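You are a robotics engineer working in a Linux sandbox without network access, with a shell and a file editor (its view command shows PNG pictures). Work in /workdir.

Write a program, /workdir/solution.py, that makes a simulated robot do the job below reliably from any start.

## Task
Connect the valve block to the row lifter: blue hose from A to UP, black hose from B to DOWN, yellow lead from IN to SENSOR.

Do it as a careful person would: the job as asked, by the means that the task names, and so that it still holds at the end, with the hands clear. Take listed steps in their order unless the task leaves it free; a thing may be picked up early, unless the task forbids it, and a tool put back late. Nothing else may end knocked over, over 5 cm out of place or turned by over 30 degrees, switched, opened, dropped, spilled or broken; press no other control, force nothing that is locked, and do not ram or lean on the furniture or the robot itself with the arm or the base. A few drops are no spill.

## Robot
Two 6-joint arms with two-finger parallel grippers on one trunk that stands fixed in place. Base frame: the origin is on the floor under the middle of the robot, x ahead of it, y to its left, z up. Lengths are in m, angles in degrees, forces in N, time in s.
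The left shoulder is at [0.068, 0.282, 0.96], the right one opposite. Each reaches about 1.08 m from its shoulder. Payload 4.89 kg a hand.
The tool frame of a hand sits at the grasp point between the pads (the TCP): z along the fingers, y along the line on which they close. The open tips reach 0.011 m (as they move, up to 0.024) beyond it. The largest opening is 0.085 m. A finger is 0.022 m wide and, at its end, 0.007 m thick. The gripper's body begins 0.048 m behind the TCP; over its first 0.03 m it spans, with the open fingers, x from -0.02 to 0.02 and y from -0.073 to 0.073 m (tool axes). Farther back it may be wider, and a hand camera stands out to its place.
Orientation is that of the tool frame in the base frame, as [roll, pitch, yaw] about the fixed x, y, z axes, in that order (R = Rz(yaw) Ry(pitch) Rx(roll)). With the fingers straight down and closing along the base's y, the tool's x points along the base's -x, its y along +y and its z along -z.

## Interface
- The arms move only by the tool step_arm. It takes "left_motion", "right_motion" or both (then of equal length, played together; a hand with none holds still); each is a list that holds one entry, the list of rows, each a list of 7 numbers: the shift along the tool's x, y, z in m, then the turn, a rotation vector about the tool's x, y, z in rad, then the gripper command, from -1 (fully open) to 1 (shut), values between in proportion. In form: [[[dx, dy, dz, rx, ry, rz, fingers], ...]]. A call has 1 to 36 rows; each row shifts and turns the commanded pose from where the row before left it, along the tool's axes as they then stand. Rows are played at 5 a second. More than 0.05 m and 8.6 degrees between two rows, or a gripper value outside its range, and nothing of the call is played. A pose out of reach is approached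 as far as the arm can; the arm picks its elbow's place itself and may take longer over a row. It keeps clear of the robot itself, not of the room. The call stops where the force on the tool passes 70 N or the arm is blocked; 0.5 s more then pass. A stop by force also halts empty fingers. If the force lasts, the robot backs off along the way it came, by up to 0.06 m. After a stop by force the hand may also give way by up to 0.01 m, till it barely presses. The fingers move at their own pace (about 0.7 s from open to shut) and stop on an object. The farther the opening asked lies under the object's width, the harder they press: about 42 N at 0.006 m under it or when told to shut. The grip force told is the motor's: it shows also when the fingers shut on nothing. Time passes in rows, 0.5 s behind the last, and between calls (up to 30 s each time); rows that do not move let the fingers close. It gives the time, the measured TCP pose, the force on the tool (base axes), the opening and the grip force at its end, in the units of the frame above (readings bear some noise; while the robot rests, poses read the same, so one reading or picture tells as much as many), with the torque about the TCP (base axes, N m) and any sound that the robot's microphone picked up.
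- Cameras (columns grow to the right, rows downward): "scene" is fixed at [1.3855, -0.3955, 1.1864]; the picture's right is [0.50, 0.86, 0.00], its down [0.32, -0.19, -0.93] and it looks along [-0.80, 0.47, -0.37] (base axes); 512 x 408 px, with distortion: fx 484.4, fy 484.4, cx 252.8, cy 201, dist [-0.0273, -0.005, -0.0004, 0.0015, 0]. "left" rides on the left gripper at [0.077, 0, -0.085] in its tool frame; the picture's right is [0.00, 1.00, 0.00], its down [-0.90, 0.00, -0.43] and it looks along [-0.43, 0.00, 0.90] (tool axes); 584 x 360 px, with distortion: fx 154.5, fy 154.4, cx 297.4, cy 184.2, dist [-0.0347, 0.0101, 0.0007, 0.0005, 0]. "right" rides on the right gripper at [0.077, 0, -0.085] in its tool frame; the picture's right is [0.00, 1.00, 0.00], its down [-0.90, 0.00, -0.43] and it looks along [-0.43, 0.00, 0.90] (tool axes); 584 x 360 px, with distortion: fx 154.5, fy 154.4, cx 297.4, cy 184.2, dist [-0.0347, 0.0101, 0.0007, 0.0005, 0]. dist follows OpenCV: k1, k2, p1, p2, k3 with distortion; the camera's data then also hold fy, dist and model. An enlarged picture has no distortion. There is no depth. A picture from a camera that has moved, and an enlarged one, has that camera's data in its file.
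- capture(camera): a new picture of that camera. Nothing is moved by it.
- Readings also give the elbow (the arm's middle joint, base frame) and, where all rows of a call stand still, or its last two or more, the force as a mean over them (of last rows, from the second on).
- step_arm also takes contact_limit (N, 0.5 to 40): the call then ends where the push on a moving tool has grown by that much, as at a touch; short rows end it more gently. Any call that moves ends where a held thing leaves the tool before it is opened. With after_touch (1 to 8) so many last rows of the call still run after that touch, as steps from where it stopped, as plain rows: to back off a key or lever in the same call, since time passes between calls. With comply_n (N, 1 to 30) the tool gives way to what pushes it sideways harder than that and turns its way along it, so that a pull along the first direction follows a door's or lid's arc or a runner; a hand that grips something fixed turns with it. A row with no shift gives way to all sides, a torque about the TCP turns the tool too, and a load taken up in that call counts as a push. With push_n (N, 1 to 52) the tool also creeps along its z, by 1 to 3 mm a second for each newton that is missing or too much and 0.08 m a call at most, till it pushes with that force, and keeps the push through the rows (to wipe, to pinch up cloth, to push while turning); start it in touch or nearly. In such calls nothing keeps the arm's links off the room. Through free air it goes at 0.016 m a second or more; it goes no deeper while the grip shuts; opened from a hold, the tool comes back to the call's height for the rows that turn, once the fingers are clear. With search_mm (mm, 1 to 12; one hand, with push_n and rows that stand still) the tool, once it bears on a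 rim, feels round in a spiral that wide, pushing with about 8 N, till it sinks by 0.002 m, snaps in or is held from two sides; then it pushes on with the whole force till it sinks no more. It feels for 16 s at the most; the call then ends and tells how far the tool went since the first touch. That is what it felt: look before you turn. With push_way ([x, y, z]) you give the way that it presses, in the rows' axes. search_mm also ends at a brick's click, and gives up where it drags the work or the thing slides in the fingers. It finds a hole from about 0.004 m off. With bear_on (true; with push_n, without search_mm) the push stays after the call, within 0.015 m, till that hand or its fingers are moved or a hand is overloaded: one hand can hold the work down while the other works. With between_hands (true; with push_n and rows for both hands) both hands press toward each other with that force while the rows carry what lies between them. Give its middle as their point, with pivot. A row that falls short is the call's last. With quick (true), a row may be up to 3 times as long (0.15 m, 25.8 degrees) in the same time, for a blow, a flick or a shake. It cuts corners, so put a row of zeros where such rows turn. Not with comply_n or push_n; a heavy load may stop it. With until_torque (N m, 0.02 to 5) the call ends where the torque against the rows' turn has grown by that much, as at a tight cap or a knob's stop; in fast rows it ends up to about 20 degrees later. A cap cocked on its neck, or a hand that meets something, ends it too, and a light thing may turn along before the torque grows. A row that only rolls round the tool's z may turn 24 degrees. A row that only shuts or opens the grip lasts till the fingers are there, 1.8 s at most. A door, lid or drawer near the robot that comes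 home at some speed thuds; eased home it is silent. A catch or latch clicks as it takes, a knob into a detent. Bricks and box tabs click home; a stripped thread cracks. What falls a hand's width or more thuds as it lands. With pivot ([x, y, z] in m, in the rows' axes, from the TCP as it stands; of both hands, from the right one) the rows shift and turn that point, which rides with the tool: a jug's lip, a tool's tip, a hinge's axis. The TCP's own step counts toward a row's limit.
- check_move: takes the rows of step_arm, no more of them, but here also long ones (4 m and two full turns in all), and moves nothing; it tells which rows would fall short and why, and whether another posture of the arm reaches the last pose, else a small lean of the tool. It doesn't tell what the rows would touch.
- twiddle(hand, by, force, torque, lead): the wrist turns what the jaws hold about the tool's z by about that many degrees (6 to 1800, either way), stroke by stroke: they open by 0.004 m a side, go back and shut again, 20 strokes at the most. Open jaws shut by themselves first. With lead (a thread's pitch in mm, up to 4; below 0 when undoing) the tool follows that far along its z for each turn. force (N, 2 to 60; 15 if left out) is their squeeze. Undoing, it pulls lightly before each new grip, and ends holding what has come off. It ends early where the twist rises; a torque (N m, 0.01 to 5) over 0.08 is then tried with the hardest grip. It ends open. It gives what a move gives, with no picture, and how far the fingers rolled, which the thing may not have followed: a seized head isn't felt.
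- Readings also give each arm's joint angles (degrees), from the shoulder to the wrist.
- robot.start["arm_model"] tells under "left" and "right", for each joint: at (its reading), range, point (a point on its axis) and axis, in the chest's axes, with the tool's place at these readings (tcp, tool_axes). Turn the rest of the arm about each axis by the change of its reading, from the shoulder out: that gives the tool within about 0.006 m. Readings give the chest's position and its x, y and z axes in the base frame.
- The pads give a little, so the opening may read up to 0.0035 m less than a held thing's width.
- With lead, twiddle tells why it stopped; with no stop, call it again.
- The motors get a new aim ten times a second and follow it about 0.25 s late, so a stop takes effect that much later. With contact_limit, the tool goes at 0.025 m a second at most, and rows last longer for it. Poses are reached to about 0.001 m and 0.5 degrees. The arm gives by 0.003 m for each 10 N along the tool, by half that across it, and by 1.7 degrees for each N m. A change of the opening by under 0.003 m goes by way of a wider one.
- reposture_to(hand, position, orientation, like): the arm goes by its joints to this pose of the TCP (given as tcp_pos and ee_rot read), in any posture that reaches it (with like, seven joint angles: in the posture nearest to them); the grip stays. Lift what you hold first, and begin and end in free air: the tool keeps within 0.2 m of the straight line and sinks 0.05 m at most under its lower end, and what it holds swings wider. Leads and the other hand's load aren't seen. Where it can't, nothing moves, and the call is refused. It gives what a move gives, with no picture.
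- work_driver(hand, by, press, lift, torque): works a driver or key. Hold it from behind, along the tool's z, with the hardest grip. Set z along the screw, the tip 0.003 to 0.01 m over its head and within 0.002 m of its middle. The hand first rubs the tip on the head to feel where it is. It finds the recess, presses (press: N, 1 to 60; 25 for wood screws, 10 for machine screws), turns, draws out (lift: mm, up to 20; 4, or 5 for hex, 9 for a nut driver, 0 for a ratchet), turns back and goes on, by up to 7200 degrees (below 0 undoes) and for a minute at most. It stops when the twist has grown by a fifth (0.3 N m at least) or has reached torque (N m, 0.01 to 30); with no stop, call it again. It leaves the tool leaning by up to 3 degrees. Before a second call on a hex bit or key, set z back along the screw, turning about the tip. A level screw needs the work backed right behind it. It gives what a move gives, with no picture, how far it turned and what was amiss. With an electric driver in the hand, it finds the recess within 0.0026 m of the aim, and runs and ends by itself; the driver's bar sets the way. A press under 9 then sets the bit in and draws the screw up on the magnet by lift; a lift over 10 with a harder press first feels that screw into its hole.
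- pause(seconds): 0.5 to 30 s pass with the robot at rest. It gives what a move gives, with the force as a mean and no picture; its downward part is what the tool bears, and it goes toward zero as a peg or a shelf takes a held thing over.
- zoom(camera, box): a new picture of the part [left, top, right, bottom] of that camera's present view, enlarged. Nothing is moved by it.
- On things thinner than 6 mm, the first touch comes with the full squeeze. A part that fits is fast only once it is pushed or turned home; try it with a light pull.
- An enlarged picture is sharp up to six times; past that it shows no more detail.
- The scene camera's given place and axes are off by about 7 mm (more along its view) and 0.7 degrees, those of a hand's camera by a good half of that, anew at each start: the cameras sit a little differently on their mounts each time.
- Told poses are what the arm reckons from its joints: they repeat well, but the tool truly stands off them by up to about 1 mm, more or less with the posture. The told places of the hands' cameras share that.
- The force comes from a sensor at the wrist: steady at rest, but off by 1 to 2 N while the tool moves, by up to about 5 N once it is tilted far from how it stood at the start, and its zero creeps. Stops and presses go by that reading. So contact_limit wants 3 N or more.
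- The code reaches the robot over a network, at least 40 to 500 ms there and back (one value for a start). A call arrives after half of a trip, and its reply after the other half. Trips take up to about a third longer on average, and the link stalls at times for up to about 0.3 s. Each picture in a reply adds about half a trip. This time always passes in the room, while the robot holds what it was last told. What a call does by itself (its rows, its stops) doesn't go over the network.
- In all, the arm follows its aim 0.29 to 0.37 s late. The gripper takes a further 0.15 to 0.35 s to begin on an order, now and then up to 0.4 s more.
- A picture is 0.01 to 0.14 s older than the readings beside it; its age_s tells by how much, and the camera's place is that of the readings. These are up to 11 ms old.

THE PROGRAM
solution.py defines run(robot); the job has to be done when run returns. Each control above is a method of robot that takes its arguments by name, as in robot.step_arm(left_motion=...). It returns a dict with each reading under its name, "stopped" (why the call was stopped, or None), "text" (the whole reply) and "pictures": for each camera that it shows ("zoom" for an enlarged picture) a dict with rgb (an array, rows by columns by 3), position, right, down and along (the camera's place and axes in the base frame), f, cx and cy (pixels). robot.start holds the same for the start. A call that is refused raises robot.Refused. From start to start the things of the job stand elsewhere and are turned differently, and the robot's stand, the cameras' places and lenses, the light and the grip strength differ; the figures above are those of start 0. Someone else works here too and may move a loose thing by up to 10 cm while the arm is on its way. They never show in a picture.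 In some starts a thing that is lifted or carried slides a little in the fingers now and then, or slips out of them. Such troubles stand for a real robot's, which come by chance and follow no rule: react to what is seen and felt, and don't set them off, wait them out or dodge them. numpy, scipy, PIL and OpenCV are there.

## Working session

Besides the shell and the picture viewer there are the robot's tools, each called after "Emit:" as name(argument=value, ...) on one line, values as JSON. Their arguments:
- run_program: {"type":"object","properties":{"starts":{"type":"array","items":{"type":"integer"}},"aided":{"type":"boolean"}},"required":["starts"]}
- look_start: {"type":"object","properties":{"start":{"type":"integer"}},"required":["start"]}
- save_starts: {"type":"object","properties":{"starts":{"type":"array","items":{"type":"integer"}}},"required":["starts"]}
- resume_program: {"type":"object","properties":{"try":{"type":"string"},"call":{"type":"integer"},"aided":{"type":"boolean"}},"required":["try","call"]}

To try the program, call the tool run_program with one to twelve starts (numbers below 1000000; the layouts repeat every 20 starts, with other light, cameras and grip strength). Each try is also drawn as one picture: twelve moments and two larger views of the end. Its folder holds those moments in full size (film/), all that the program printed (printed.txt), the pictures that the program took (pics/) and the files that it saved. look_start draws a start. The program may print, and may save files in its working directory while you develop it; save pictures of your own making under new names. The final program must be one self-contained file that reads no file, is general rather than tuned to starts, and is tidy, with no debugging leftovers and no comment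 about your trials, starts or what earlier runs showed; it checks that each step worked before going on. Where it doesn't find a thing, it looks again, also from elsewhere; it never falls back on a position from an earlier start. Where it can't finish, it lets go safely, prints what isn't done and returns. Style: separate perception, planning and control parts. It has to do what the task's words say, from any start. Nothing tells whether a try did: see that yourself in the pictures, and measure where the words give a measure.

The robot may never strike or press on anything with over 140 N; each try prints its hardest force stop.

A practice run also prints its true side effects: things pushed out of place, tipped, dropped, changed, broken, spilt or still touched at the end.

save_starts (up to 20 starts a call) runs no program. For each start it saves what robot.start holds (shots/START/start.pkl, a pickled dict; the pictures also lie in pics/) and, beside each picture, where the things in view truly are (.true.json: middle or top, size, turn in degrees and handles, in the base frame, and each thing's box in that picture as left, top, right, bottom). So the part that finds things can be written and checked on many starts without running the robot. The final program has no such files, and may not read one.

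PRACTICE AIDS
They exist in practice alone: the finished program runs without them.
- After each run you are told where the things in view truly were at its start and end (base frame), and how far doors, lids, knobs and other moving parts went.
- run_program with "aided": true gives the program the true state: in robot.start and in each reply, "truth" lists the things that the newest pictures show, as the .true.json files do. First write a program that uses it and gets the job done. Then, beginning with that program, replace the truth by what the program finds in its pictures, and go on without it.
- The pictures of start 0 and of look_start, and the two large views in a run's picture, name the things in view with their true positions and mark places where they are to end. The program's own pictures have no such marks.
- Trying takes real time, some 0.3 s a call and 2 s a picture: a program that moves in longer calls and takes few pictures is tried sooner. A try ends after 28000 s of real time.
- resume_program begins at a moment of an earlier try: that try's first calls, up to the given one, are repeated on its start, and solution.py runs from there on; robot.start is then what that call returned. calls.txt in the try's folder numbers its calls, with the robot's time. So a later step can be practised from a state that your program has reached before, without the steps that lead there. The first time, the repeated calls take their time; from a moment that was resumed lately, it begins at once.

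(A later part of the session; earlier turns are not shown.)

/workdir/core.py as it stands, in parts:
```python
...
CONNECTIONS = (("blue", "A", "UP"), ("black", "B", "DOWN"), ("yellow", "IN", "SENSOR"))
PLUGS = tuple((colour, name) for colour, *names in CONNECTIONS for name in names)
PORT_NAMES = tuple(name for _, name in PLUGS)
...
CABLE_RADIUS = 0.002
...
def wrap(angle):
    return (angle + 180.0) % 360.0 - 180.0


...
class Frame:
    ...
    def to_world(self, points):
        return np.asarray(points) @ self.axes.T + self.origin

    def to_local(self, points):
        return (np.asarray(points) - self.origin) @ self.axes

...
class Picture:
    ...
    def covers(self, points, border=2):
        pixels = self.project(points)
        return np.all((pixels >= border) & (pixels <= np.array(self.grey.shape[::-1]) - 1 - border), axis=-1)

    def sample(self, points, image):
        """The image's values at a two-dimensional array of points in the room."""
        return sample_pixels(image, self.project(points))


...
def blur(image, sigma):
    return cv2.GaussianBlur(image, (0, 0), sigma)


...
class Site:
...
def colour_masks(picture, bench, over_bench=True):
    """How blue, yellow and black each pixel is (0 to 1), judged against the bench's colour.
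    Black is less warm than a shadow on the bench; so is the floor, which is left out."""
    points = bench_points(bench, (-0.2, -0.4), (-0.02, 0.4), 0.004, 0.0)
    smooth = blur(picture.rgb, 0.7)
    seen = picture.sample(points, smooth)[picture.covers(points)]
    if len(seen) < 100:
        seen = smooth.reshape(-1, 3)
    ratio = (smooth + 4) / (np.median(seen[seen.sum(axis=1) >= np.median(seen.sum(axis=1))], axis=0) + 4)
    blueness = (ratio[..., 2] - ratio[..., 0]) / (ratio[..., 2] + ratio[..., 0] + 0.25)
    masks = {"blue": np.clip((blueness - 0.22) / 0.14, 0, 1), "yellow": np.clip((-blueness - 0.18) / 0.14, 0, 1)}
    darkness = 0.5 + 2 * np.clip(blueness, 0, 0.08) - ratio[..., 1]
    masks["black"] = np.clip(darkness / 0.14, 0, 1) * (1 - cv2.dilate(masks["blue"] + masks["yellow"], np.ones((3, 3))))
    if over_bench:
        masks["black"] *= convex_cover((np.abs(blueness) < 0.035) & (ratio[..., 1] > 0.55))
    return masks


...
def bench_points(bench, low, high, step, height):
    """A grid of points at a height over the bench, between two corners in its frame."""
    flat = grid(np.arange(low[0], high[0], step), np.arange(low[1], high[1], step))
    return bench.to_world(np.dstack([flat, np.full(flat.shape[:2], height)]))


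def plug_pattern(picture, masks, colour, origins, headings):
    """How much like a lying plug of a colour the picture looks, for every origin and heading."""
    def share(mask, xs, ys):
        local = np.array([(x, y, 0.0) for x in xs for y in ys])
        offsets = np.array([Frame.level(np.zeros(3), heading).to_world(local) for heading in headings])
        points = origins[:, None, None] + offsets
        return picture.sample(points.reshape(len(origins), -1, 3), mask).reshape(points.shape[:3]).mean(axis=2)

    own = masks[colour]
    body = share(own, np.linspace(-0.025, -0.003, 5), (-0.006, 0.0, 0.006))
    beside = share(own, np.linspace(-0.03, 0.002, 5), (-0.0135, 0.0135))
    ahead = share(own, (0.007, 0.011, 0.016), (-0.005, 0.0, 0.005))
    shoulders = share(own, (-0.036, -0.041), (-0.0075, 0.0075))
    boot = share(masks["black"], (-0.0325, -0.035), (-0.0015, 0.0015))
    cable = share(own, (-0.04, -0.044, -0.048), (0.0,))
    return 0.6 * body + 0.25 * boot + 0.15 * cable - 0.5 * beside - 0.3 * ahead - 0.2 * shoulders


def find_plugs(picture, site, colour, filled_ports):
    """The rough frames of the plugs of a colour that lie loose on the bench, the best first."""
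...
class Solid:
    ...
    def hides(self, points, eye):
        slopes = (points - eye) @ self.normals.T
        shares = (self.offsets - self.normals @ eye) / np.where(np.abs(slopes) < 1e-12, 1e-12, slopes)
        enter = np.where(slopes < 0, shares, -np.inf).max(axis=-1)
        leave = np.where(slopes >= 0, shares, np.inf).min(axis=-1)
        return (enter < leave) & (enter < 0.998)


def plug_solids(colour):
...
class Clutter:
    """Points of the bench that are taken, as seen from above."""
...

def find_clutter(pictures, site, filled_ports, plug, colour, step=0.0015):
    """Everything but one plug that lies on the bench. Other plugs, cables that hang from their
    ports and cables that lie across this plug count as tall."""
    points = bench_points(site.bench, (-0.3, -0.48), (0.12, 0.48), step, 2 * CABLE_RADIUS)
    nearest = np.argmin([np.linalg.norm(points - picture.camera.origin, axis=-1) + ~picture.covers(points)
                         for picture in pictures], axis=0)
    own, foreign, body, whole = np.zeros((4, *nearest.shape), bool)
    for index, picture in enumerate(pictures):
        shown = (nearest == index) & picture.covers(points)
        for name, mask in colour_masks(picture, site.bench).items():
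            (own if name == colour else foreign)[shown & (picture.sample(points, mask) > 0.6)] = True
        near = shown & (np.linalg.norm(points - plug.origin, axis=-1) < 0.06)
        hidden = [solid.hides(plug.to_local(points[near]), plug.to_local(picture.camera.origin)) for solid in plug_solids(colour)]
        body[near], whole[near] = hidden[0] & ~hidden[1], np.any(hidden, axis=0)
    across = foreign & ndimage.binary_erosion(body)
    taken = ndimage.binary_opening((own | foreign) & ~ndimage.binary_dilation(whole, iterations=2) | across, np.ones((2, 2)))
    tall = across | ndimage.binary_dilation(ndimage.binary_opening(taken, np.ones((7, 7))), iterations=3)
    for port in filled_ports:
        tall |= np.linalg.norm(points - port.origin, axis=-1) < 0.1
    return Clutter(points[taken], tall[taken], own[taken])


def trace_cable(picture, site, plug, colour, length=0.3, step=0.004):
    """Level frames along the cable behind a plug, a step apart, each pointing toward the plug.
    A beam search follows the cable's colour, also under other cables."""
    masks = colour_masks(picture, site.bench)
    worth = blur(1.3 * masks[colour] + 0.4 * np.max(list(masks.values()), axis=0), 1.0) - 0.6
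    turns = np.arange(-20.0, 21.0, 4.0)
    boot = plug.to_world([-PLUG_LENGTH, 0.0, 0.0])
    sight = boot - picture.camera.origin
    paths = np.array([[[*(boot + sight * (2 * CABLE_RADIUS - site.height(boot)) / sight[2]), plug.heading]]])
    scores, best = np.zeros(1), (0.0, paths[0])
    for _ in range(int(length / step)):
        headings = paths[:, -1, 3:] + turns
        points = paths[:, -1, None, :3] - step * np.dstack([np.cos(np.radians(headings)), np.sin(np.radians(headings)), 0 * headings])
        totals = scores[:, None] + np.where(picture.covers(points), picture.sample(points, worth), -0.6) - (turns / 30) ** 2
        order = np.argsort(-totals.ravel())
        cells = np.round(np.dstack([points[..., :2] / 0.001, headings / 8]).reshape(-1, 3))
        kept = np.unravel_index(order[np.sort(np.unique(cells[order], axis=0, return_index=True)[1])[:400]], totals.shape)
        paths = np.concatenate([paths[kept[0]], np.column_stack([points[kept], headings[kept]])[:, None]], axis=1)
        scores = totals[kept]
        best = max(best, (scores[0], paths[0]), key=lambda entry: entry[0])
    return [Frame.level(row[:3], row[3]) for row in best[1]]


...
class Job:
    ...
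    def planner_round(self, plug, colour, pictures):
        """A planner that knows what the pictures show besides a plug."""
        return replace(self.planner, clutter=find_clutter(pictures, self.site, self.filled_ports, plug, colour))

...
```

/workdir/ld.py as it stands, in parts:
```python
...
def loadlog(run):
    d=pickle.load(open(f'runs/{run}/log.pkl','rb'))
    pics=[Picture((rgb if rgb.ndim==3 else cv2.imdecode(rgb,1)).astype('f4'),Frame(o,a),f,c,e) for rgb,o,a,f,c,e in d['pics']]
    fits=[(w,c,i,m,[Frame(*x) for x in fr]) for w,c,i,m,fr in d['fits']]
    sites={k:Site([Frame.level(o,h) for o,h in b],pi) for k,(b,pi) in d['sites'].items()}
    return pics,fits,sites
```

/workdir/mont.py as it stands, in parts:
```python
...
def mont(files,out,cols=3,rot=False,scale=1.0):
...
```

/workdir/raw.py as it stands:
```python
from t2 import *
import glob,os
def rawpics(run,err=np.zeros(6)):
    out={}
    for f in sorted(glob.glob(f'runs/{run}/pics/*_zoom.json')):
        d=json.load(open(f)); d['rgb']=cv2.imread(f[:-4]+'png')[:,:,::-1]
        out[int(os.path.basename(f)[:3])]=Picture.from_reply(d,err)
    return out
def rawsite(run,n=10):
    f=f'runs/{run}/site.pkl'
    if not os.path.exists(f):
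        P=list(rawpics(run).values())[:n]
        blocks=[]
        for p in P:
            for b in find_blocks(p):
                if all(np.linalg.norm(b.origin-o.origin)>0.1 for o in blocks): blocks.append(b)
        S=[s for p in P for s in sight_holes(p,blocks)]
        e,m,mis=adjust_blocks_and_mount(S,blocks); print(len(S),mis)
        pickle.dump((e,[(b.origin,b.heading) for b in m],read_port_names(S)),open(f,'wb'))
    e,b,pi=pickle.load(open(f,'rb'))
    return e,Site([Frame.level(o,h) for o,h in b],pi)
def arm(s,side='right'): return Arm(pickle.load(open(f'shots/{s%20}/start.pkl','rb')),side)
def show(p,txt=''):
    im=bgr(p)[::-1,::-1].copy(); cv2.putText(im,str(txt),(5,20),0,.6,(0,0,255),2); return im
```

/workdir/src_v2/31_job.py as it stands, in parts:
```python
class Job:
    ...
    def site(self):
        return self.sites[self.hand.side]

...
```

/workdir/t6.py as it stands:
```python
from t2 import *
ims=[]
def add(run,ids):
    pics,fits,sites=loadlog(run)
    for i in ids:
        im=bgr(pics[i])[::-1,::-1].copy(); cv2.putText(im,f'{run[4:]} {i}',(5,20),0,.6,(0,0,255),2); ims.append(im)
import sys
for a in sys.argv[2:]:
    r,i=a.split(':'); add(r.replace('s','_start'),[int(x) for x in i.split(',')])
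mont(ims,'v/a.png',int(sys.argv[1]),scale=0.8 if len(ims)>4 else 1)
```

```bash
cd /workdir && cut -c1-250 runs/014_start9/log.txt
```

```text
LOCATE ['black']
  t=398.0 r n=6 [] [-7.5, -206.0, 255.8] h=-0.4 t=-0.2 F=[-0.6, -1.3, -0.3] gap=0.0853 miss=1.0  
  t=399.7 r n=3 [] [-8.3, -205.9, 255.7] h=0.1 t=-0.2 F=[-0.4, -0.4, 0.1] gap=0.0853 miss=0.3  
   find black pic 0 ['B(-35,-262,7.5 h-55)']
  t=403.0 r n=6 [] [34.4, -249.2, 140.9] h=0.1 t=0.0 F=[-0.2, -0.6, 0.1] gap=0.0853 miss=0.8  
  t=404.6 r n=3 [] [33.9, -250.1, 140.9] h=0.1 t=0.3 F=[-0.4, -0.4, 0.3] gap=0.0853 miss=0.4  
   find black pic 1 ['B(-30,-259,7.5 h-45)']
   fit inspect black pic1 m=0.59 B(-34,-265,6.0 h-56) | vs guess [1.3, -6.8, -1.5] [0.1, -0.6, -10.5]
  t=409.5 r n=13 [] [-41.8, -254.4, 53.9] h=-55.5 t=-0.1 F=[-0.7, -1.0, 0.1] gap=0.0 miss=0.9  
  t=411.2 r n=3 [] [-41.2, -253.1, 54.3] h=-55.5 t=-0.1 F=[-0.8, -0.8, -0.1] gap=0.0 miss=0.8  
  t=414.4 r n=12 ['cont'] [-41.8, -253.0, 38.7] h=-55.5 t=-0.1 F=[-0.2, -1.2, 0.4] gap=0.0 miss=0.0 stopped in row 11 (right hand): the force on the tool changed by as much as was asked; the commanded pose now lies on the row's line, as far along as 
  t=416.1 r n=3 [] [-41.8, -253.0, 38.7] h=-55.5 t=-0.1 F=[-0.4, -0.8, -0.1] gap=0.0 miss=0.0  
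drag -75 0.0 0.0 B(-34,-265,6.0 h-56)
  t=418.5 r n=6 [] [-55.0, -268.3, 37.9] h=-55.5 t=-0.1 F=[-0.1, -0.6, -0.1] gap=0.0 miss=0.8  
  t=420.8 r n=6 [] [-67.8, -283.5, 38.7] h=-55.5 t=-0.1 F=[-0.6, -0.2, 0.0] gap=0.0 miss=0.2  
  t=422.4 r n=3 [] [-67.8, -283.4, 58.2] h=-55.5 t=-0.1 F=[-0.4, -0.3, -0.4] gap=0.0 miss=0.5  
  t=424.7 r n=6 [] [-67.6, -283.4, 135.1] h=-55.5 t=-0.1 F=[-0.3, -1.0, -0.3] gap=0.0 miss=0.3  
  t=427.8 r n=10 [] [15.8, -275.5, 140.1] h=0.1 t=0.0 F=[-0.4, -0.7, 0.2] gap=0.0848 miss=0.8  
  t=429.5 r n=3 [] [16.0, -275.7, 141.3] h=0.0 t=-0.2 F=[-0.4, -1.1, 0.4] gap=0.0848 miss=0.6  
   find black pic 2 ['B(-29,-262,7.5 h-45)']
   fit inspect black pic2 m=0.58 B(-35,-265,6.2 h-57) | vs guess [-2.3, -6.2, -1.3] [-0.4, -1.8, -11.6]
moved [-0.6, -0.7, 0.2] [-0.5, -1.2, -1.1]
  t=434.4 r n=13 [] [-38.0, -258.8, 55.6] h=-56.7 t=10.0 F=[-0.1, 0.0, 0.4] gap=0.0 miss=0.9  
  t=436.1 r n=3 [] [-39.4, -259.2, 55.8] h=-56.7 t=10.0 F=[-0.4, 0.3, 0.0] gap=0.0 miss=0.6  
  t=439.5 r n=12 ['cont'] [-39.3, -259.1, 40.2] h=-56.7 t=9.9 F=[-0.3, 0.0, 0.9] gap=0.0 miss=0.0 stopped in row 11 (right hand): the force on the tool changed by as much as was asked; the commanded pose now lies on the row's line, as far along as th
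  t=441.1 r n=3 [] [-39.3, -259.1, 40.3] h=-56.7 t=9.9 F=[-0.5, -0.1, 0.1] gap=0.0 miss=0.1  
drag 60 10.0 0.0 B(-35,-265,6.2 h-57)
  t=443.4 r n=6 [] [-25.9, -259.3, 39.7] h=-55.8 t=10.9 F=[-26.6, 1.6, 0.7] gap=0.0 miss=6.7  
  t=445.3 r n=6 [] [-20.4, -259.4, 39.1] h=-53.2 t=13.3 roll=5 F=[-5.5, 0.7, 2.8] gap=0.0 miss=0.0 stopped in row 5 (right hand): the force on the tool passed its limit at 73 N (the readings are from after the stop); the commanded pose is now the mea
  t=447.0 r n=3 [] [-21.1, -260.6, 57.4] h=-54.4 t=11.9 F=[-0.5, -0.1, -0.6] gap=0.0 miss=2.2  
  t=449.3 r n=6 [] [-18.2, -259.8, 133.4] h=-54.4 t=11.9 F=[-0.5, -0.1, -0.6] gap=0.0 miss=2.7  
  t=451.0 r n=3 [] [-20.8, -259.7, 135.3] h=-53.3 t=13.1 roll=5 F=[-0.1, 0.0, 0.0] gap=0.0 miss=0.6  
  t=454.1 r n=10 [] [20.6, -226.5, 140.7] h=0.0 t=-0.2 F=[-0.1, -0.7, -0.5] gap=0.0853 miss=0.4  
   find black pic 3 ['B(-34,-264,7.5 h-55)']
   fit inspect black pic3 m=0.65 B(-34,-265,5.7 h-56) | vs guess [0.6, -0.4, -1.8] [-0.0, -1.1, -1.1]
moved [0.2, 0.5, -0.5] [0.4, 0.6, 0.5]
  t=459.5 r n=14 [] [-42.4, -253.2, 54.5] h=-56.4 t=0.0 F=[-0.0, -0.6, 0.2] gap=0.0 miss=0.5  
  t=462.7 r n=12 ['cont'] [-42.3, -253.3, 38.6] h=-56.4 t=-0.1 F=[0.1, -0.7, 0.4] gap=0.0 miss=0.0 stopped in row 11 (right hand): the force on the tool changed by as much as was asked; the commanded pose now lies on the row's line, as far along as t
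  t=464.4 r n=3 [] [-42.3, -253.3, 38.6] h=-56.4 t=0.0 F=[-0.0, -0.4, 2.3] gap=0.0 miss=1.0  
drag 180 0.0 0.001 B(-34,-265,5.7 h-56)
  t=466.8 r n=6 [] [-53.0, -237.2, 38.6] h=-56.5 t=0.1 F=[0.3, -2.4, 2.7] gap=0.0 miss=1.2  
  t=469.1 r n=6 [] [-64.9, -220.4, 38.6] h=-56.5 t=0.1 F=[0.6, -1.6, 4.0] gap=0.0 miss=1.1  
  t=470.9 r n=3 [] [-64.5, -220.2, 57.5] h=-56.4 t=0.0 F=[-0.6, -0.8, 0.1] gap=0.0 miss=0.2  
  t=473.1 r n=6 [] [-64.4, -220.5, 135.0] h=-56.5 t=0.0 F=[-0.2, -0.5, 0.1] gap=0.0 miss=0.4  
  t=476.5 r n=11 [] [18.5, -227.4, 141.3] h=-0.2 t=-0.1 F=[-0.6, -0.6, 0.1] gap=0.0853 miss=0.5  
   find black pic 4 ['B(-40,-248,7.5 h-45)']
   fit inspect black pic4 m=0.60 B(-41,-250,6.3 h-50) | vs guess [0.4, -2.0, -1.2] [0.5, -2.2, -4.5]
moved [-15.7, 2.9, 0.9] [0.7, -1.1, 6.7]
  t=481.2 r n=13 [] [-49.2, -239.7, 54.1] h=-49.5 t=0.1 F=[-0.4, -1.1, 0.2] gap=0.0 miss=0.6  
  t=484.5 r n=12 ['cont'] [-49.7, -239.4, 38.7] h=-49.5 t=0.1 F=[-0.3, -0.6, 1.0] gap=0.0 miss=0.0 stopped in row 12 (right hand): the force on the tool changed by as much as was asked; the commanded pose now lies on the row's line, as far along as t
  t=486.2 r n=3 [] [-49.7, -239.4, 38.7] h=-49.5 t=0.1 F=[-1.3, -0.4, 4.1] gap=0.0 miss=1.5  
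drag -90 0.0 0.0015 B(-41,-250,6.3 h-50)
  t=488.5 r n=6 [] [-65.0, -252.4, 37.2] h=-49.6 t=0.1 F=[-0.0, -0.8, -0.1] gap=0.0 miss=0.2  
  t=490.9 r n=6 [] [-80.0, -265.7, 37.6] h=-49.6 t=0.1 F=[-0.3, -0.7, 0.2] gap=0.0 miss=0.6  
  t=492.7 r n=3 [] [-80.0, -265.6, 57.0] h=-49.5 t=0.1 F=[-0.6, -1.0, -0.4] gap=0.0 miss=0.3  
  t=495.0 r n=6 [] [-80.1, -265.2, 135.6] h=-49.6 t=0.1 F=[-0.1, -0.9, -0.2] gap=0.0 miss=0.6  
  t=498.2 r n=10 [] [5.0, -257.9, 140.5] h=-0.2 t=-0.2 F=[-0.5, -1.1, -0.7] gap=0.0853 miss=0.4  
   find black pic 5 ['B(-38,-250,7.5 h-45)']
   fit inspect black pic5 m=0.54 B(-40,-250,7.0 h-50) | vs guess [-1.5, -1.6, -0.5] [0.1, -3.1, -4.7]
moved [0.1, 0.5, 0.7] [-0.5, -0.9, -0.3]
  t=502.9 r n=13 [] [-48.8, -239.1, 54.1] h=-49.9 t=0.1 F=[-0.4, -0.6, 0.4] gap=0.0 miss=0.4  
  t=506.0 r n=12 ['cont'] [-48.6, -239.3, 38.8] h=-49.9 t=0.1 F=[-0.8, -0.1, 0.9] gap=0.0 miss=0.0 stopped in row 11 (right hand): the force on the tool changed by as much as was asked; the commanded pose now lies on the row's line, as far along as t
  t=507.6 r n=3 [] [-48.6, -239.3, 38.8] h=-49.9 t=0.1 F=[-0.4, -0.5, 0.4] gap=0.0 miss=0.0  
drag 0 0 0.0 B(-40,-250,7.0 h-50)
  t=509.9 r n=6 [] [-36.0, -254.6, 38.6] h=-49.9 t=0.1 F=[-0.6, -0.8, -0.2] gap=0.0 miss=0.4  
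  t=512.3 r n=6 [] [-27.1, -267.0, 41.8] h=-48.1 t=1.8 F=[-22.4, 12.0, 8.0] gap=0.0 miss=6.0  
  t=514.0 r n=3 [] [-23.0, -269.7, 58.6] h=-49.9 t=0.1 F=[-0.8, -1.3, -0.3] gap=0.0 miss=0.3  
  t=516.4 r n=6 [] [-22.9, -269.9, 134.8] h=-49.9 t=0.1 F=[-0.1, -0.5, 0.1] gap=0.0 miss=0.2  
  t=519.5 r n=10 [] [46.8, -260.8, 140.6] h=-0.1 t=-0.1 F=[-0.7, -0.6, 0.1] gap=0.0853 miss=0.9  
  t=521.1 r n=3 [] [47.8, -261.4, 140.9] h=-0.1 t=0.0 F=[-0.5, -0.6, 0.2] gap=0.0853 miss=0.4  
   find black pic 6 ['B(-38,-250,7.5 h-45)']
   fit inspect black pic6 m=0.57 B(-41,-250,6.3 h-50) | vs guess [-1.9, -1.5, -1.2] [0.2, -1.6, -4.7]
moved [-0.3, -0.3, -0.7] [0.2, 1.5, 0.0]
real 149 from 15:11:56 cpu 5 rss 160
```

```bash
cd /workdir && for s in 0 15 2 17; do echo == $s; grep -A14 '^PULL_FREE' runs/013_start$s/log.txt | grep -v '^--' | grep -E 'PULL|trace|plan pull|cont|gap=0.00|!!' | cut -c1-190; done
```

```text
== 0
PULL_FREE ['yellow']
   trace pic 49 76
   plan pull ['B(-104,-70,25.2 h111)', 'B(-104,36,37.2 h101)'] 0.8s
  t=432.6 r n=12 ['cont'] [-103.7, -69.9, 25.4] h=-69.2 t=5.1 F=[0.8, -1.4, 0.6] gap=0.018 miss=0.0 stopped in row 10 (right hand): the force on the tool changed by as much as was asked; the
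  t=435.7 r n=1 [] [-103.7, -69.8, 25.3] h=-69.3 t=5.1 F=[0.3, -1.4, 1.0] gap=0.0037 miss=0.6  
  t=438.6 r n=27 ['cont'] [-103.1, -49.0, 37.3] h=-71.3 t=5.2 F=[2.2, -3.4, 0.9] gap=0.0037 miss=0.0 stopped in row 10 (right hand): the force on the tool changed by as much as was asked; th
PULL_FREE ['yellow']
   trace pic 52 76
   plan pull ['B(-106,-52,25.2 h98)', 'B(-162,34,37.2 h123)'] 0.7s
  t=465.9 r n=12 ['cont'] [-106.7, -51.2, 25.2] h=-81.8 t=5.0 F=[0.9, -1.0, 1.0] gap=0.0184 miss=0.0 stopped in row 11 (right hand): the force on the tool changed by as much as was asked; th
  t=468.8 r n=1 [] [-106.7, -51.2, 25.2] h=-81.8 t=5.1 F=[1.7, -0.5, 0.5] gap=0.0037 miss=0.5  
  t=471.1 r n=26 ['cont'] [-114.4, -40.0, 37.3] h=-77.3 t=5.3 F=[0.9, -2.4, 0.8] gap=0.0037 miss=0.0 stopped in row 8 (right hand): the force on the tool changed by as much as was asked; the
PULL_FREE ['yellow']
   trace pic 55 76
   plan pull ['B(-78,-93,25.2 h161)', 'B(-143,-15,37.2 h132)'] 0.9s
  t=499.8 r n=12 ['cont'] [-78.2, -93.4, 33.1] h=-18.5 t=4.8 F=[1.7, 0.3, 2.3] gap=0.018 miss=0.0 stopped in row 7 (right hand): the force on the tool changed by as much as was asked; the co
!! pull_free the fingers hold no cable: they stand 0.0 mm apart
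!! plug_in the fingers hold no cable: they stand 0.0 mm apart
PULL_FREE ['yellow']
   trace pic 58 76
   plan pull ['B(-81,-88,25.2 h164)', 'B(-108,-17,37.2 h120)'] 1.2s
  t=532.8 r n=12 ['cont'] [-81.1, -87.5, 28.5] h=-16.0 t=4.7 F=[1.1, -1.1, 2.1] gap=0.018 miss=0.0 stopped in row 10 (right hand): the force on the tool changed by as much as was asked; the 
  t=536.8 r n=1 [] [-81.2, -87.6, 29.0] h=-16.0 t=4.7 F=[0.7, -1.1, 0.6] gap=0.002 miss=0.1  
  t=541.9 r n=20 ['cont'] [-108.4, -16.8, 36.4] h=-59.3 t=5.2 F=[1.7, -0.7, -0.6] gap=0.002 miss=1.0  
== 15
PULL_FREE ['black']
   trace pic 34 76
   plan pull ['B(-124,102,25.2 h-151)', 'B(-219,61,37.2 h-157)'] 1.0s
  t=314.6 r n=12 ['cont'] [-124.2, 101.8, 26.0] h=29.1 t=4.6 F=[-0.1, -0.4, 0.3] gap=0.0182 miss=0.0 stopped in row 11 (right hand): the force on the tool changed by as much as was asked; th
!! pull_free the fingers hold no cable: they stand 0.0 mm apart
!! plug_in the fingers hold no cable: they stand 0.0 mm apart
== 2
PULL_FREE ['yellow']
   trace pic 49 1
!! pull_free neither the yellow plug nor its cable can be grasped
!! plug_in neither the yellow plug nor its cable can be grasped
PULL_FREE ['yellow']
   trace pic 52 1
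!! pull_free neither the yellow plug nor its cable can be grasped
!! plug_in neither the yellow plug nor its cable can be grasped
PULL_FREE ['yellow']
   trace pic 55 76
   plan pull ['B(-90,-129,26.6 h140)', 'B(-199,-144,38.6 h175)'] 1.1s
  t=442.3 r n=12 ['cont'] [-89.8, -129.4, 26.0] h=-39.9 t=19.9 F=[-0.6, -0.8, 2.0] gap=0.0176 miss=0.0 stopped in row 11 (right hand): the force on the tool changed by as much as was asked; 
  t=445.2 r n=1 [] [-89.9, -129.3, 25.9] h=-40.0 t=19.9 F=[-1.6, -0.6, 0.8] gap=0.0045 miss=0.6  
  t=448.2 r n=28 ['cont'] [-97.6, -130.8, 39.2] h=-35.7 t=20.0 F=[1.2, -1.6, 0.1] gap=0.0045 miss=0.0 stopped in row 7 (right hand): the force on the tool changed by as much as was asked; th
PULL_FREE ['yellow']
   trace pic 58 76
   plan pull ['B(-128,-105,25.2 h148)', 'B(-244,-141,37.2 h176)'] 0.8s
  t=472.4 r n=12 ['cont'] [-128.3, -104.6, 24.6] h=-32.2 t=4.7 F=[-0.2, -0.4, 1.7] gap=0.0179 miss=0.0 stopped in row 10 (right hand): the force on the tool changed by as much as was asked; 
  t=475.8 r n=1 [] [-128.3, -104.6, 24.5] h=-32.2 t=4.8 F=[0.2, -0.5, 1.2] gap=0.0025 miss=0.6  
  t=482.7 r n=30 ['cont'] [-244.6, -140.2, 36.8] h=-4.1 t=5.3 F=[0.8, -0.2, 0.3] gap=0.0025 miss=0.8  
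== 17
PULL_FREE ['black']
   trace pic 40 76
   plan pull ['B(-120,-116,25.2 h87)', 'B(-128,26,37.2 h93)'] 0.4s
  t=362.3 r n=12 ['cont'] [-120.1, -115.8, 25.5] h=-93.2 t=4.9 F=[0.4, -0.1, 0.8] gap=0.018 miss=0.0 stopped in row 10 (right hand): the force on the tool changed by as much as was asked; th
  t=365.2 r n=1 [] [-120.1, -115.8, 25.6] h=-93.2 t=4.9 F=[0.4, 0.1, 0.4] gap=0.0032 miss=0.4  
  t=372.8 r n=34 ['cont'] [-126.6, 26.9, 36.2] h=-87.2 t=5.2 F=[-0.4, -0.2, -0.1] gap=0.0028 miss=1.5  
PULL_FREE ['black']
   trace pic 49 76
   plan pull ['B(-193,-127,25.2 h153)', 'B(-228,-109,37.2 h153)'] 0.7s
  t=435.8 r n=12 ['cont'] [-192.9, -126.5, 25.4] h=-27.4 t=5.2 F=[0.5, -0.1, 1.2] gap=0.0176 miss=0.0 stopped in row 11 (right hand): the force on the tool changed by as much as was asked; t
  t=438.6 r n=1 [] [-192.9, -126.5, 25.5] h=-27.4 t=5.2 F=[-0.1, 0.1, 0.5] gap=0.0032 miss=0.4  
  t=442.2 r n=14 ['cont'] [-228.8, -109.2, 37.3] h=-26.9 t=4.8 F=[0.2, -0.2, 0.2] gap=0.0032 miss=0.4  
PULL_FREE ['yellow']
   trace pic 57 76
   plan pull ['B(-68,126,26.2 h-105)', 'B(-106,62,38.2 h-115)'] 0.7s
  t=524.2 r n=12 ['cont'] [-67.9, 126.5, 26.3] h=75.5 t=35.0 F=[0.6, 0.3, -0.1] gap=0.0176 miss=0.0 stopped in row 10 (right hand): the force on the tool changed by as much as was asked; the
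  t=528.0 r n=1 [] [-67.9, 126.5, 26.3] h=75.5 t=35.0 F=[0.5, 0.1, -0.4] gap=0.0024 miss=0.5  
  t=532.9 r n=20 ['cont'] [-105.1, 62.1, 38.4] h=65.4 t=35.2 F=[0.4, 0.6, -0.8] gap=0.0024 miss=0.6  
PULL_FREE ['yellow']
   trace pic 66 76
   plan pull ['B(-77,101,25.2 h-61)', 'B(-89,28,37.2 h-93)'] 1.0s
  t=622.9 r n=12 ['cont'] [-76.4, 99.9, 25.5] h=119.1 t=5.0 F=[0.4, -0.1, 0.4] gap=0.0184 miss=0.0 stopped in row 11 (right hand): the force on the tool changed by as much as was asked; the 
  t=626.2 r n=1 [] [-76.5, 99.9, 25.6] h=119.1 t=5.1 F=[0.1, -0.5, -0.1] gap=0.0032 miss=0.4  
  t=631.2 r n=20 ['cont'] [-88.8, 27.4, 36.8] h=87.2 t=5.2 F=[0.5, 0.1, 0.4] gap=0.0032 miss=0.5  
```

```bash
cd /workdir && grep -B14 -A1 -E '^!! pick_up.*(12.0|11.2)' runs/013_start17/log.txt | cut -c1-200; python3 t6.py 3 013s17:59,60,62,63,65,68; grep -E 'fit inspect yellow|find yellow' runs/013_start2/log.txt | tail -16 | cut -c1-200
```

```text
LOCATE ['yellow']
  t=538.7 r n=5 [] [-112.6, 46.2, 135.2] h=65.4 t=35.2 F=[0.4, 0.1, -0.9] gap=0.0284 miss=0.5  
  t=542.3 r n=13 [] [-25.7, 197.6, 255.6] h=0.1 t=-0.3 F=[-0.6, 0.1, 0.2] gap=0.0852 miss=0.3  
   find yellow pic 58 ['B(-101,139,7.5 h105)']
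  t=545.0 r n=6 [] [-20.4, 125.0, 140.3] h=0.1 t=-0.3 F=[-0.1, 0.1, 0.2] gap=0.0852 miss=0.7  
  t=546.6 r n=3 [] [-21.3, 125.2, 140.4] h=0.1 t=0.4 F=[-0.1, 0.4, 0.4] gap=0.0852 miss=0.3  
   find yellow pic 59 ['B(-101,141,7.5 h105)']
   fit inspect yellow pic59 m=0.60 B(-99,141,9.0 h103) | vs guess [-0.2, -1.9, 1.5] [0.1, -2.5, -2.4]
   plan grasp Grasp(tilt=8.0, twist=0.0, set_back=0.0, play=0.008, tips=0.0045) 0.1s
PICK_UP ['yellow']
  t=552.6 r n=19 [] [-95.0, 123.2, 57.8] h=102.6 t=8.1 F=[0.0, 0.0, -0.1] gap=0.0328 miss=0.3  
   fit pick_up yellow pic60 m=0.56 B(-99,140,8.2 h103) | vs guess [-0.8, -0.3, -0.8] [-0.1, 3.1, 0.0]
  t=557.9 r n=10 ['cont'] [-94.4, 121.8, 29.2] h=102.6 t=8.1 F=[0.1, 0.0, -0.1] gap=0.0328 miss=1.1  
  t=559.7 r n=1 [] [-93.2, 121.8, 35.5] h=102.6 t=7.8 F=[0.7, -0.8, 11.8] gap=0.012 miss=5.7  
!! pick_up the fingers hold no plug: they stand 12.0 mm apart
!! plug_in the fingers hold no plug: they stand 12.0 mm apart
--
  t=566.2 r n=3 [] [-93.5, 121.9, 135.0] h=102.6 t=7.8 F=[0.1, 0.1, -0.2] gap=0.0276 miss=0.3  
PLUG_IN ['yellow', 'IN']
LOCATE ['yellow']
  t=570.6 r n=17 [] [-17.0, 191.6, 256.1] h=0.2 t=0.1 F=[0.1, -0.1, -0.4] gap=0.0852 miss=0.7  
   find yellow pic 61 ['B(-98,146,7.5 h105)']
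  t=573.4 r n=6 [] [-18.7, 132.0, 140.8] h=0.2 t=0.1 F=[0.6, 0.4, -0.2] gap=0.0852 miss=0.5  
   find yellow pic 62 ['B(-97,146,7.5 h105)']
   fit inspect yellow pic62 m=0.55 B(-100,146,8.2 h109) | vs guess [0.5, 2.2, 0.7] [0.2, -1.4, 4.1]
   plan grasp Grasp(tilt=15.0, twist=24.0, set_back=0.005, play=0.004, tips=0.0045) 0.1s
PICK_UP ['yellow']
  t=580.4 r n=24 [] [-88.9, 122.3, 59.1] h=133.4 t=14.9 F=[0.3, 0.0, 0.3] gap=0.0348 miss=0.3  
   fit pick_up yellow pic63 m=0.53 B(-100,146,7.5 h109) | vs guess [0.3, 0.3, -0.7] [0.1, 1.2, -0.2]
  t=584.3 r n=10 ['cont'] [-89.0, 122.1, 30.7] h=133.4 t=14.9 F=[0.3, 0.6, 0.6] gap=0.0348 miss=0.5  
  t=586.6 r n=1 [] [-88.1, 122.0, 35.4] h=132.8 t=14.8 F=[-0.2, 0.2, 9.7] gap=0.0112 miss=4.8  
!! pick_up the fingers hold no plug: they stand 11.2 mm apart
!! plug_in the fingers hold no plug: they stand 11.2 mm apart
   fit inspect yellow pic43 m=0.66 B(-27,117,7.0 h-9) | vs guess [0.5, 2.1, -0.5] [-1.9, -2.0, 6.0]
   find yellow pic 47 ['B(-46,-163,7.5 h145)']
   find yellow pic 48 ['B(-46,-167,7.5 h155)']
   fit inspect yellow pic48 m=0.48 B(-45,-161,7.7 h136) | vs guess [1.3, -5.0, 0.2] [0.4, -5.7, -18.6]
   find yellow pic 50 ['B(-46,-163,7.5 h145)']
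   find yellow pic 51 ['B(-46,-167,7.5 h155)']
   fit inspect yellow pic51 m=0.48 B(-45,-161,7.7 h136) | vs guess [1.3, -5.1, 0.2] [0.6, -5.2, -18.5]
   find yellow pic 53 ['B(-46,-166,7.5 h155)']
   find yellow pic 54 ['B(-25,-185,7.5 h-45)']
   fit inspect yellow pic54 m=0.52 B(-25,-181,6.2 h-44) | vs guess [-3.1, 2.8, -1.3] [-0.2, 5.9, 1.2]
   find yellow pic 56 ['B(-50,-163,7.5 h145)']
   find yellow pic 57 ['B(-28,-183,7.5 h-45)']
   fit inspect yellow pic57 m=0.60 B(-30,-181,7.4 h-48) | vs guess [-2.5, -0.4, -0.1] [-16.2, 4.9, -3.1]
   find yellow pic 59 ['B(-190,-154,7.5 h-25)']
   find yellow pic 60 ['B(-188,-155,7.5 h-25)']
   fit inspect yellow pic60 m=0.64 B(-191,-156,7.3 h-30) | vs guess [-1.2, -2.3, -0.2] [8.1, -2.0, -5.4]
```

View /workdir/v/a.png

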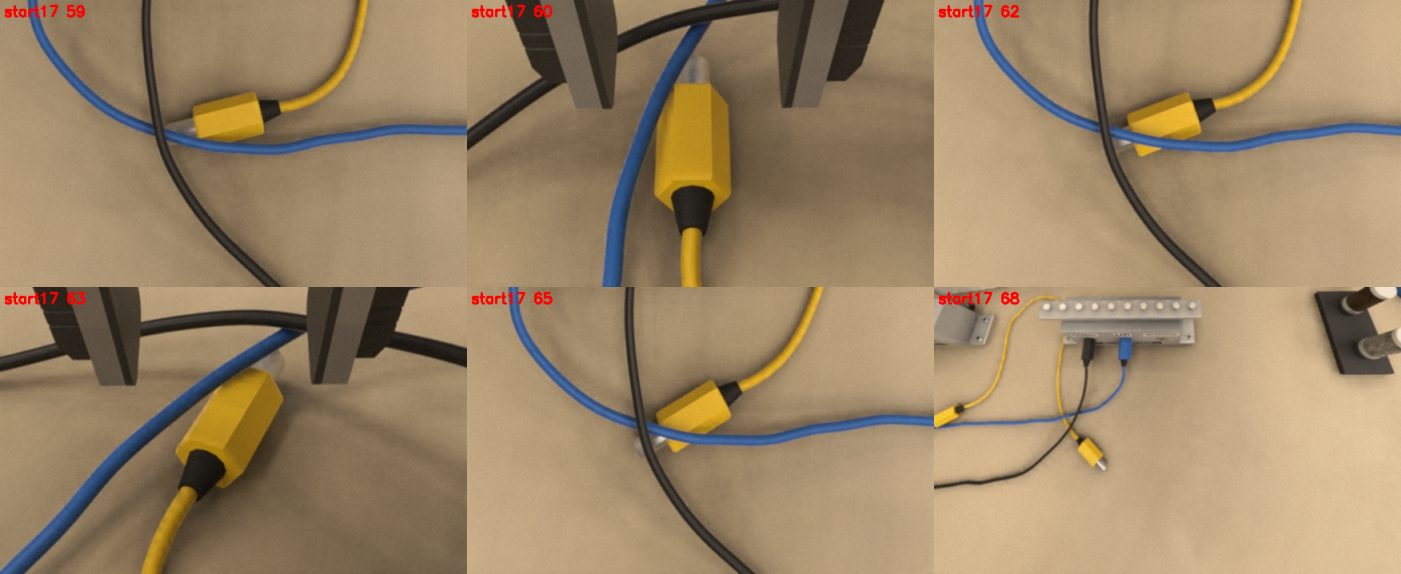

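```bash
cd /workdir && cat > t14.py <<'E'
from raw import *
def ratio_of(picture,bench):
    points = bench_points(bench, (-0.2, -0.4), (-0.02, 0.4), 0.004, 0.0)
    smooth = blur(picture.rgb, 0.7)
    seen = picture.sample(points, smooth)[picture.covers(points)]
    if len(seen) < 100: seen = smooth.reshape(-1, 3)
    ratio = (smooth + 4) / (np.median(seen[seen.sum(axis=1) >= np.median(seen.sum(axis=1))], axis=0) + 4)
    return ratio,(ratio[..., 2] - ratio[..., 0]) / (ratio[..., 2] + ratio[..., 0] + 0.25)
ims=[]
for s in (0,2,10,14,15,16,17,18,19,23,32):
    pics,fits,sites=loadlog(f'013_start{s}'); site=sites['right']; line=f'{s:2d} '
    k=0
    for w,c,i,m,fr in fits:
        if w!='inspect' or m<0.5: continue
        p=pics[i]; plug=fr[2]; r,b=ratio_of(p,site.bench)
        pin=plug.to_world([[(x,y,0) for x in np.linspace(0.004,0.011,8) for y in (-0.002,-0.001,0,0.001,0.002)]])
        by=plug.to_world([[(x,y,0) for x in np.linspace(0.004,0.011,8) for y in (-0.008,0.008)]])
        if k<5: line+=f'{c[:3]} {np.percentile(p.sample(pin,b),[25,75]).round(3)} by {np.median(p.sample(by,b)):.3f} | '
        if k==1: ims+=[bgr(p),cv2.cvtColor((np.clip(b/0.1+0.2,0,1)*255).astype('u1'),cv2.COLOR_GRAY2BGR)]
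        k+=1
    print(line)
mont(ims,'v/a.png',4,scale=0.6)
E
python3 t14.py
```

```text
 0 yel [0.064 0.081] by -0.006 | blu [0.047 0.077] by 0.001 | blu [0.044 0.086] by 0.001 | bla [0.043 0.072] by -0.010 | bla [0.04 0.08] by 0.001 | 
 2 yel [0.066 0.081] by -0.013 | bla [0.076 0.093] by -0.006 | blu [0.059 0.085] by 0.003 | blu [0.063 0.089] by -0.006 | bla [0.056 0.08 ] by -0.011 | 
10 yel [0.075 0.083] by -0.006 | yel [0.072 0.082] by -0.006 | blu [0.045 0.072] by -0.012 | blu [0.067 0.089] by 0.000 | bla [0.056 0.077] by -0.013 | 
14 yel [0.069 0.078] by -0.008 | blu [0.056 0.083] by 0.001 | blu [0.063 0.089] by -0.002 | bla [0.048 0.072] by -0.007 | bla [0.061 0.087] by -0.003 | 
15 yel [0.073 0.082] by -0.008 | bla [0.059 0.086] by 0.003 | blu [0.05  0.075] by -0.006 | blu [0.069 0.095] by -0.004 | bla [0.055 0.091] by 0.011 | 
16 yel [0.07  0.081] by -0.004 | blu [0.049 0.078] by -0.005 | blu [0.059 0.091] by -0.007 | bla [0.052 0.078] by -0.004 | bla [0.057 0.087] by -0.011 | 
17 yel [0.062 0.081] by -0.017 | blu [0.045 0.074] by -0.010 | blu [0.063 0.101] by -0.003 | bla [0.044 0.074] by -0.011 | bla [0.062 0.095] by -0.008 | 
18 yel [0.074 0.083] by -0.007 | blu [0.047 0.074] by -0.007 | blu [0.063 0.077] by 0.005 | blu [0.064 0.076] by 0.000 | bla [0.047 0.076] by -0.008 | 
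19 yel [0.075 0.081] by -0.008 | blu [0.06 0.08] by -0.007 | blu [0.053 0.08 ] by 0.006 | bla [0.05  0.078] by -0.010 | bla [0.058 0.076] by -0.001 | 
23 yel [0.079 0.088] by 0.001 | bla [0.077 0.095] by 0.005 | blu [0.062 0.092] by 0.011 | blu [0.069 0.082] by 0.002 | bla [0.056 0.081] by -0.001 | 
32 yel [0.071 0.087] by -0.005 | yel [0.068 0.08 ] by 0.000 | blu [0.06  0.089] by 0.007 | blu [0.056 0.093] by 0.007 | bla [0.055 0.082] by -0.001 | 
```

View /workdir/v/a.png

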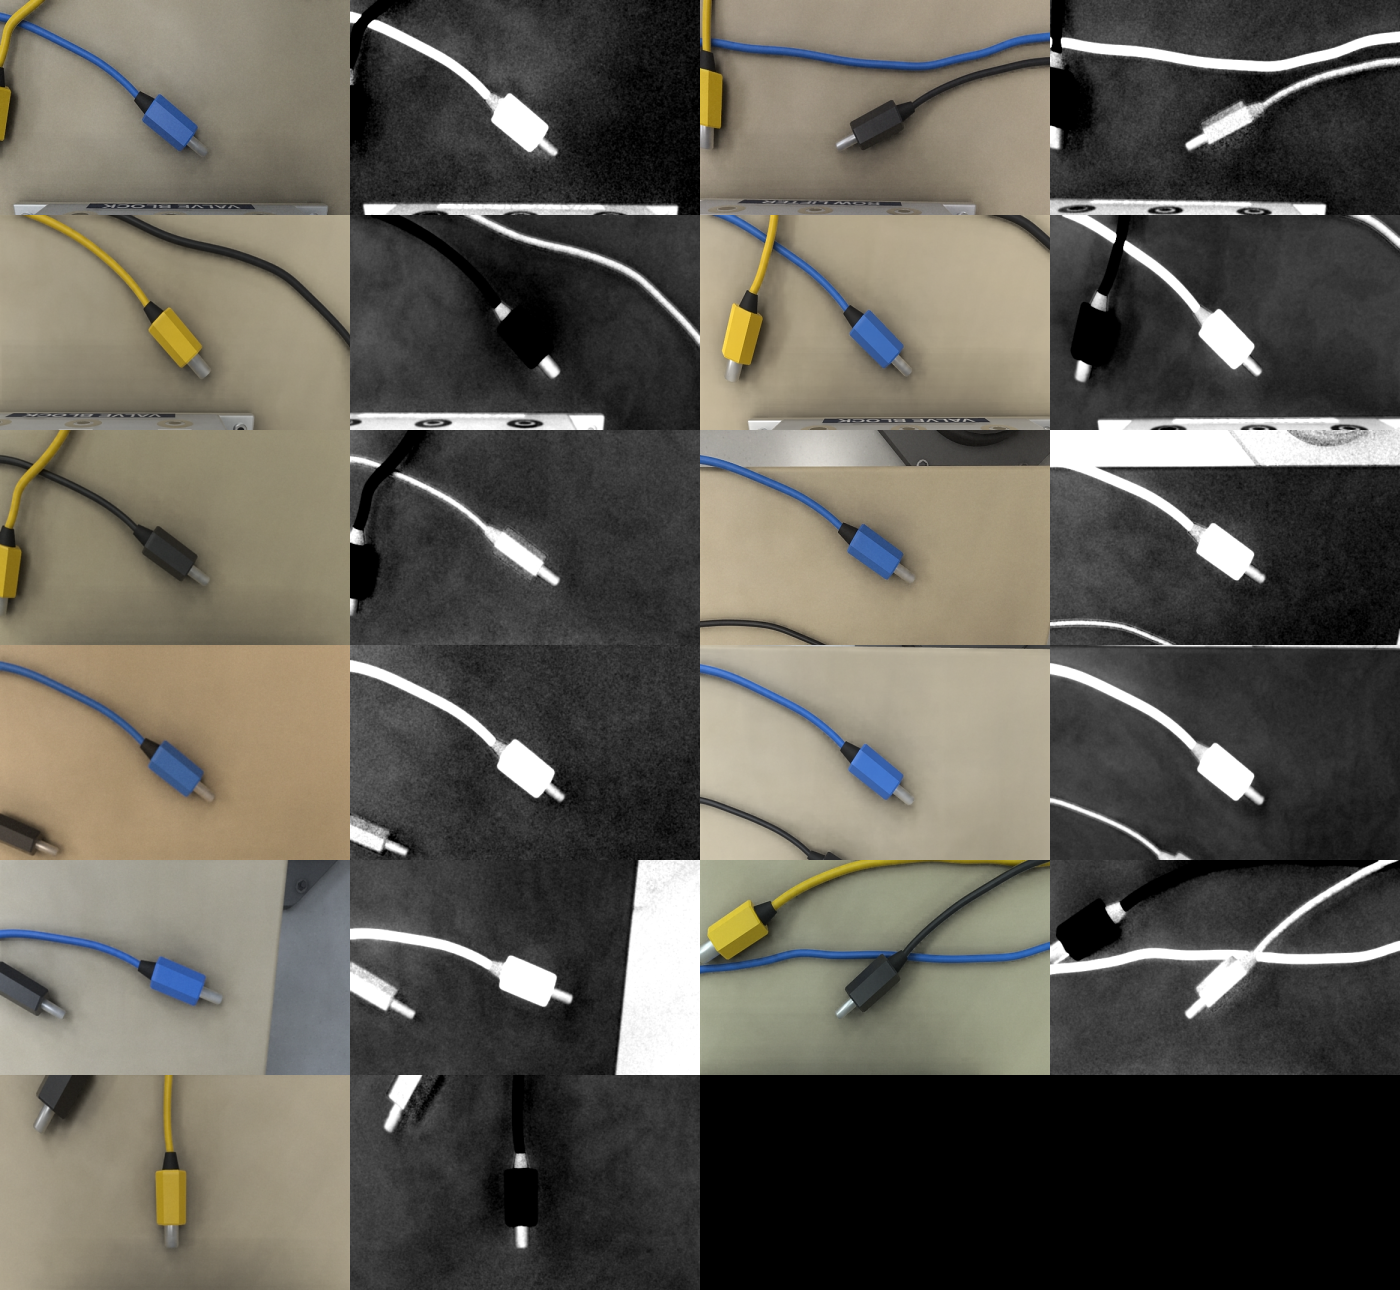

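```bash
cd /workdir && cp -r src src_v3 && cp core.py core_v3.py && python3 - <<'E'
import re
def sub(f,a,b,n=1):
    s=open(f).read(); assert s.count(a)>=1,(f,a); open(f,'w').write(s.replace(a,b) if n==0 else s.replace(a,b,n))
H,P,L,J='src/00_head.py','src/12_plugs.py','src/21_plan.py','src/31_job.py'
sub(H,'PLUGS = tuple(','COLOURS = tuple(colour for colour, *_ in CONNECTIONS)\nPLUGS = tuple(')
sub(P,'''    """How blue, yellow and black each pixel is (0 to 1), judged against the bench's colour.
    Black is less warm than a shadow on the bench; so is the floor, which is left out."""''',
'''    """How blue, yellow, black and metal-grey each pixel is (0 to 1), judged against the bench's
    colour. Black is less warm than a shadow on the bench; so is the floor, which is left out."""''')
sub(P,'''    masks["black"] = np.clip(darkness / 0.14, 0, 1) * (1 - cv2.dilate(masks["blue"] + masks["yellow"], np.ones((3, 3))))
''','''    plain = 1 - cv2.dilate(masks["blue"] + masks["yellow"], np.ones((3, 3)))
    masks["black"] = np.clip(darkness / 0.14, 0, 1) * plain
    masks["metal"] = np.clip((blueness - 0.02) / 0.03, 0, 1) * (plain - masks["black"])
''')
sub(P,'''    cable = share(own, (-0.04, -0.044, -0.048), (0.0,))
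    return 0.6 * body + 0.25 * boot + 0.15 * cable - 0.5 * beside - 0.3 * ahead - 0.2 * shoulders''',
'''    cable = share(own, (-0.04, -0.044, -0.048), (0.0,))
    pin = share(masks["metal"], (0.005, 0.008, 0.011), (0.0,))
    return 0.6 * body + 0.2 * boot + 0.15 * (cable + pin) - 0.5 * beside - 0.3 * ahead - 0.2 * shoulders''')
s=open(P).read()
a=s.index('def find_clutter'); b=s.index('def trace_cable')
s=s[:a]+'''def find_clutter(pictures, site, filled, plug, colour, step=0.0015):
    """Everything but one plug that lies on the bench. Other plugs, cables that hang from the
    filled ports and cables that lie across this plug count as tall."""
    points = bench_points(site.bench, (-0.3, -0.48), (0.12, 0.48), step, 2 * CABLE_RADIUS)
    nearest = np.argmin([np.linalg.norm(points - picture.camera.origin, axis=-1) + ~picture.covers(points)
                         for picture in pictures], axis=0)
    seen = {name: np.zeros(nearest.shape, bool) for name in (*COLOURS, "metal")}
    body, whole = np.zeros((2, *nearest.shape), bool)
    for index, picture in enumerate(pictures):
        shown = (nearest == index) & picture.covers(points)
        for name, mask in colour_masks(picture, site.bench).items():
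            seen[name] |= shown & (picture.sample(points, mask) > 0.6)
        near = shown & (np.linalg.norm(points - plug.origin, axis=-1) < 0.06)
        hidden = [solid.hides(plug.to_local(points[near]), plug.to_local(picture.camera.origin)) for solid in plug_solids(colour)]
        body[near], whole[near] = hidden[0] & ~hidden[1], np.any(hidden, axis=0)
    foreign = np.any([seen[name] for name in COLOURS if name != colour], axis=0)
    across = foreign & ndimage.binary_erosion(body)
    beside = ~ndimage.binary_dilation(whole, iterations=2)
    taken = ndimage.binary_opening((seen[colour] | foreign) & beside | across, np.ones((2, 2)))
    bodies = ndimage.binary_opening(taken, np.ones((7, 7)))
    pins = ndimage.binary_opening(seen["metal"] & beside, np.ones((3, 3))) & ndimage.binary_dilation(bodies, iterations=14)
    tall = across | pins | ndimage.binary_dilation(bodies, iterations=3)
    for lead, name in PLUGS:
        if name in filled:
            tall |= seen[lead] & (np.linalg.norm(points - site.ports[name].origin, axis=-1) < 0.1)
    taken |= pins
    return Clutter(points[taken], tall[taken], seen[colour][taken])


'''+s[b:]
open(P,'w').write(s)
sub(P,'np.max(list(masks.values()), axis=0)','np.max([masks[name] for name in COLOURS], axis=0)')
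sub(J,'find_clutter(pictures, self.site, self.filled_ports, plug, colour)','find_clutter(pictures, self.site, self.filled, plug, colour)')
E
./build.sh; cat > t15.py <<'E'
from raw import *
import core_v3 as old,sys
# rough detections old against new on all logged pictures where plugs were sought
import re
tot=[[],[]]
for run in sys.argv[1:]:
    pics,fits,sites=loadlog(run); site=sites['right']
    for l in open(f'runs/{run}/log.txt'):
        m=re.match(r'   find (\w+) pic (\d+) (.*)',l)
        if not m: continue
        c,i=m[1],int(m[2]); p=pics[i]
        filled=list(site.ports.values())
        a=old.find_plugs(p,site,c,filled); b=find_plugs(p,site,c,filled)
        mid=lambda f:f.to_world([-0.014,0,0])
        same=len(a)==len(b) and all(any(np.linalg.norm(mid(x)-mid(y))<0.012 and abs(wrap(x.heading-y.heading))<35 for y in b) for x in a)
        f=lambda r:[(*np.round(site.bench.to_local(mid(x))[:2]*1000).astype(int).tolist(),round(wrap(x.heading-site.bench.heading))) for x in r]
        if not same: print(run,c,i,f(a),f(b),flush=True)
        for w,cc,ii,mm,fr in fits:
            if w=='inspect' and ii==i and mm>0.5:
                for k,r in enumerate((a,b)):
                    tot[k]+=[abs(wrap(x.heading-fr[2].heading)) for x in r if np.linalg.norm(mid(x)-mid(fr[2]))<0.012]
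for t in tot: print(len(t),np.percentile(t,[50,90,99,100]))
E
(python3 t15.py 013_start{0,2,10,14,15,16} > v/o1.txt &  python3 t15.py 013_start{17,18,19,23,32} > v/o2.txt; wait); cat v/o1.txt v/o2.txt
```

```text
013_start2 yellow 48 [(-34, -172, 155)] [(-37, -171, -45)]
013_start2 yellow 51 [(-34, -172, 155)] [(-37, -171, -45)]
013_start2 yellow 53 [(-33, -172, 155)] [(-36, -173, -45)]
013_start2 yellow 56 [(-39, -171, 145)] [(-39, -172, -45)]
53 [2.24681981 4.85632916 5.89203052 5.98623112]
53 [2.24681981 4.85632916 5.89203052 5.98623112]
48 [2.30606629 5.30696774 6.43539144 6.52537699]
48 [2.30606629 4.93145939 6.08519641 6.33391837]
```

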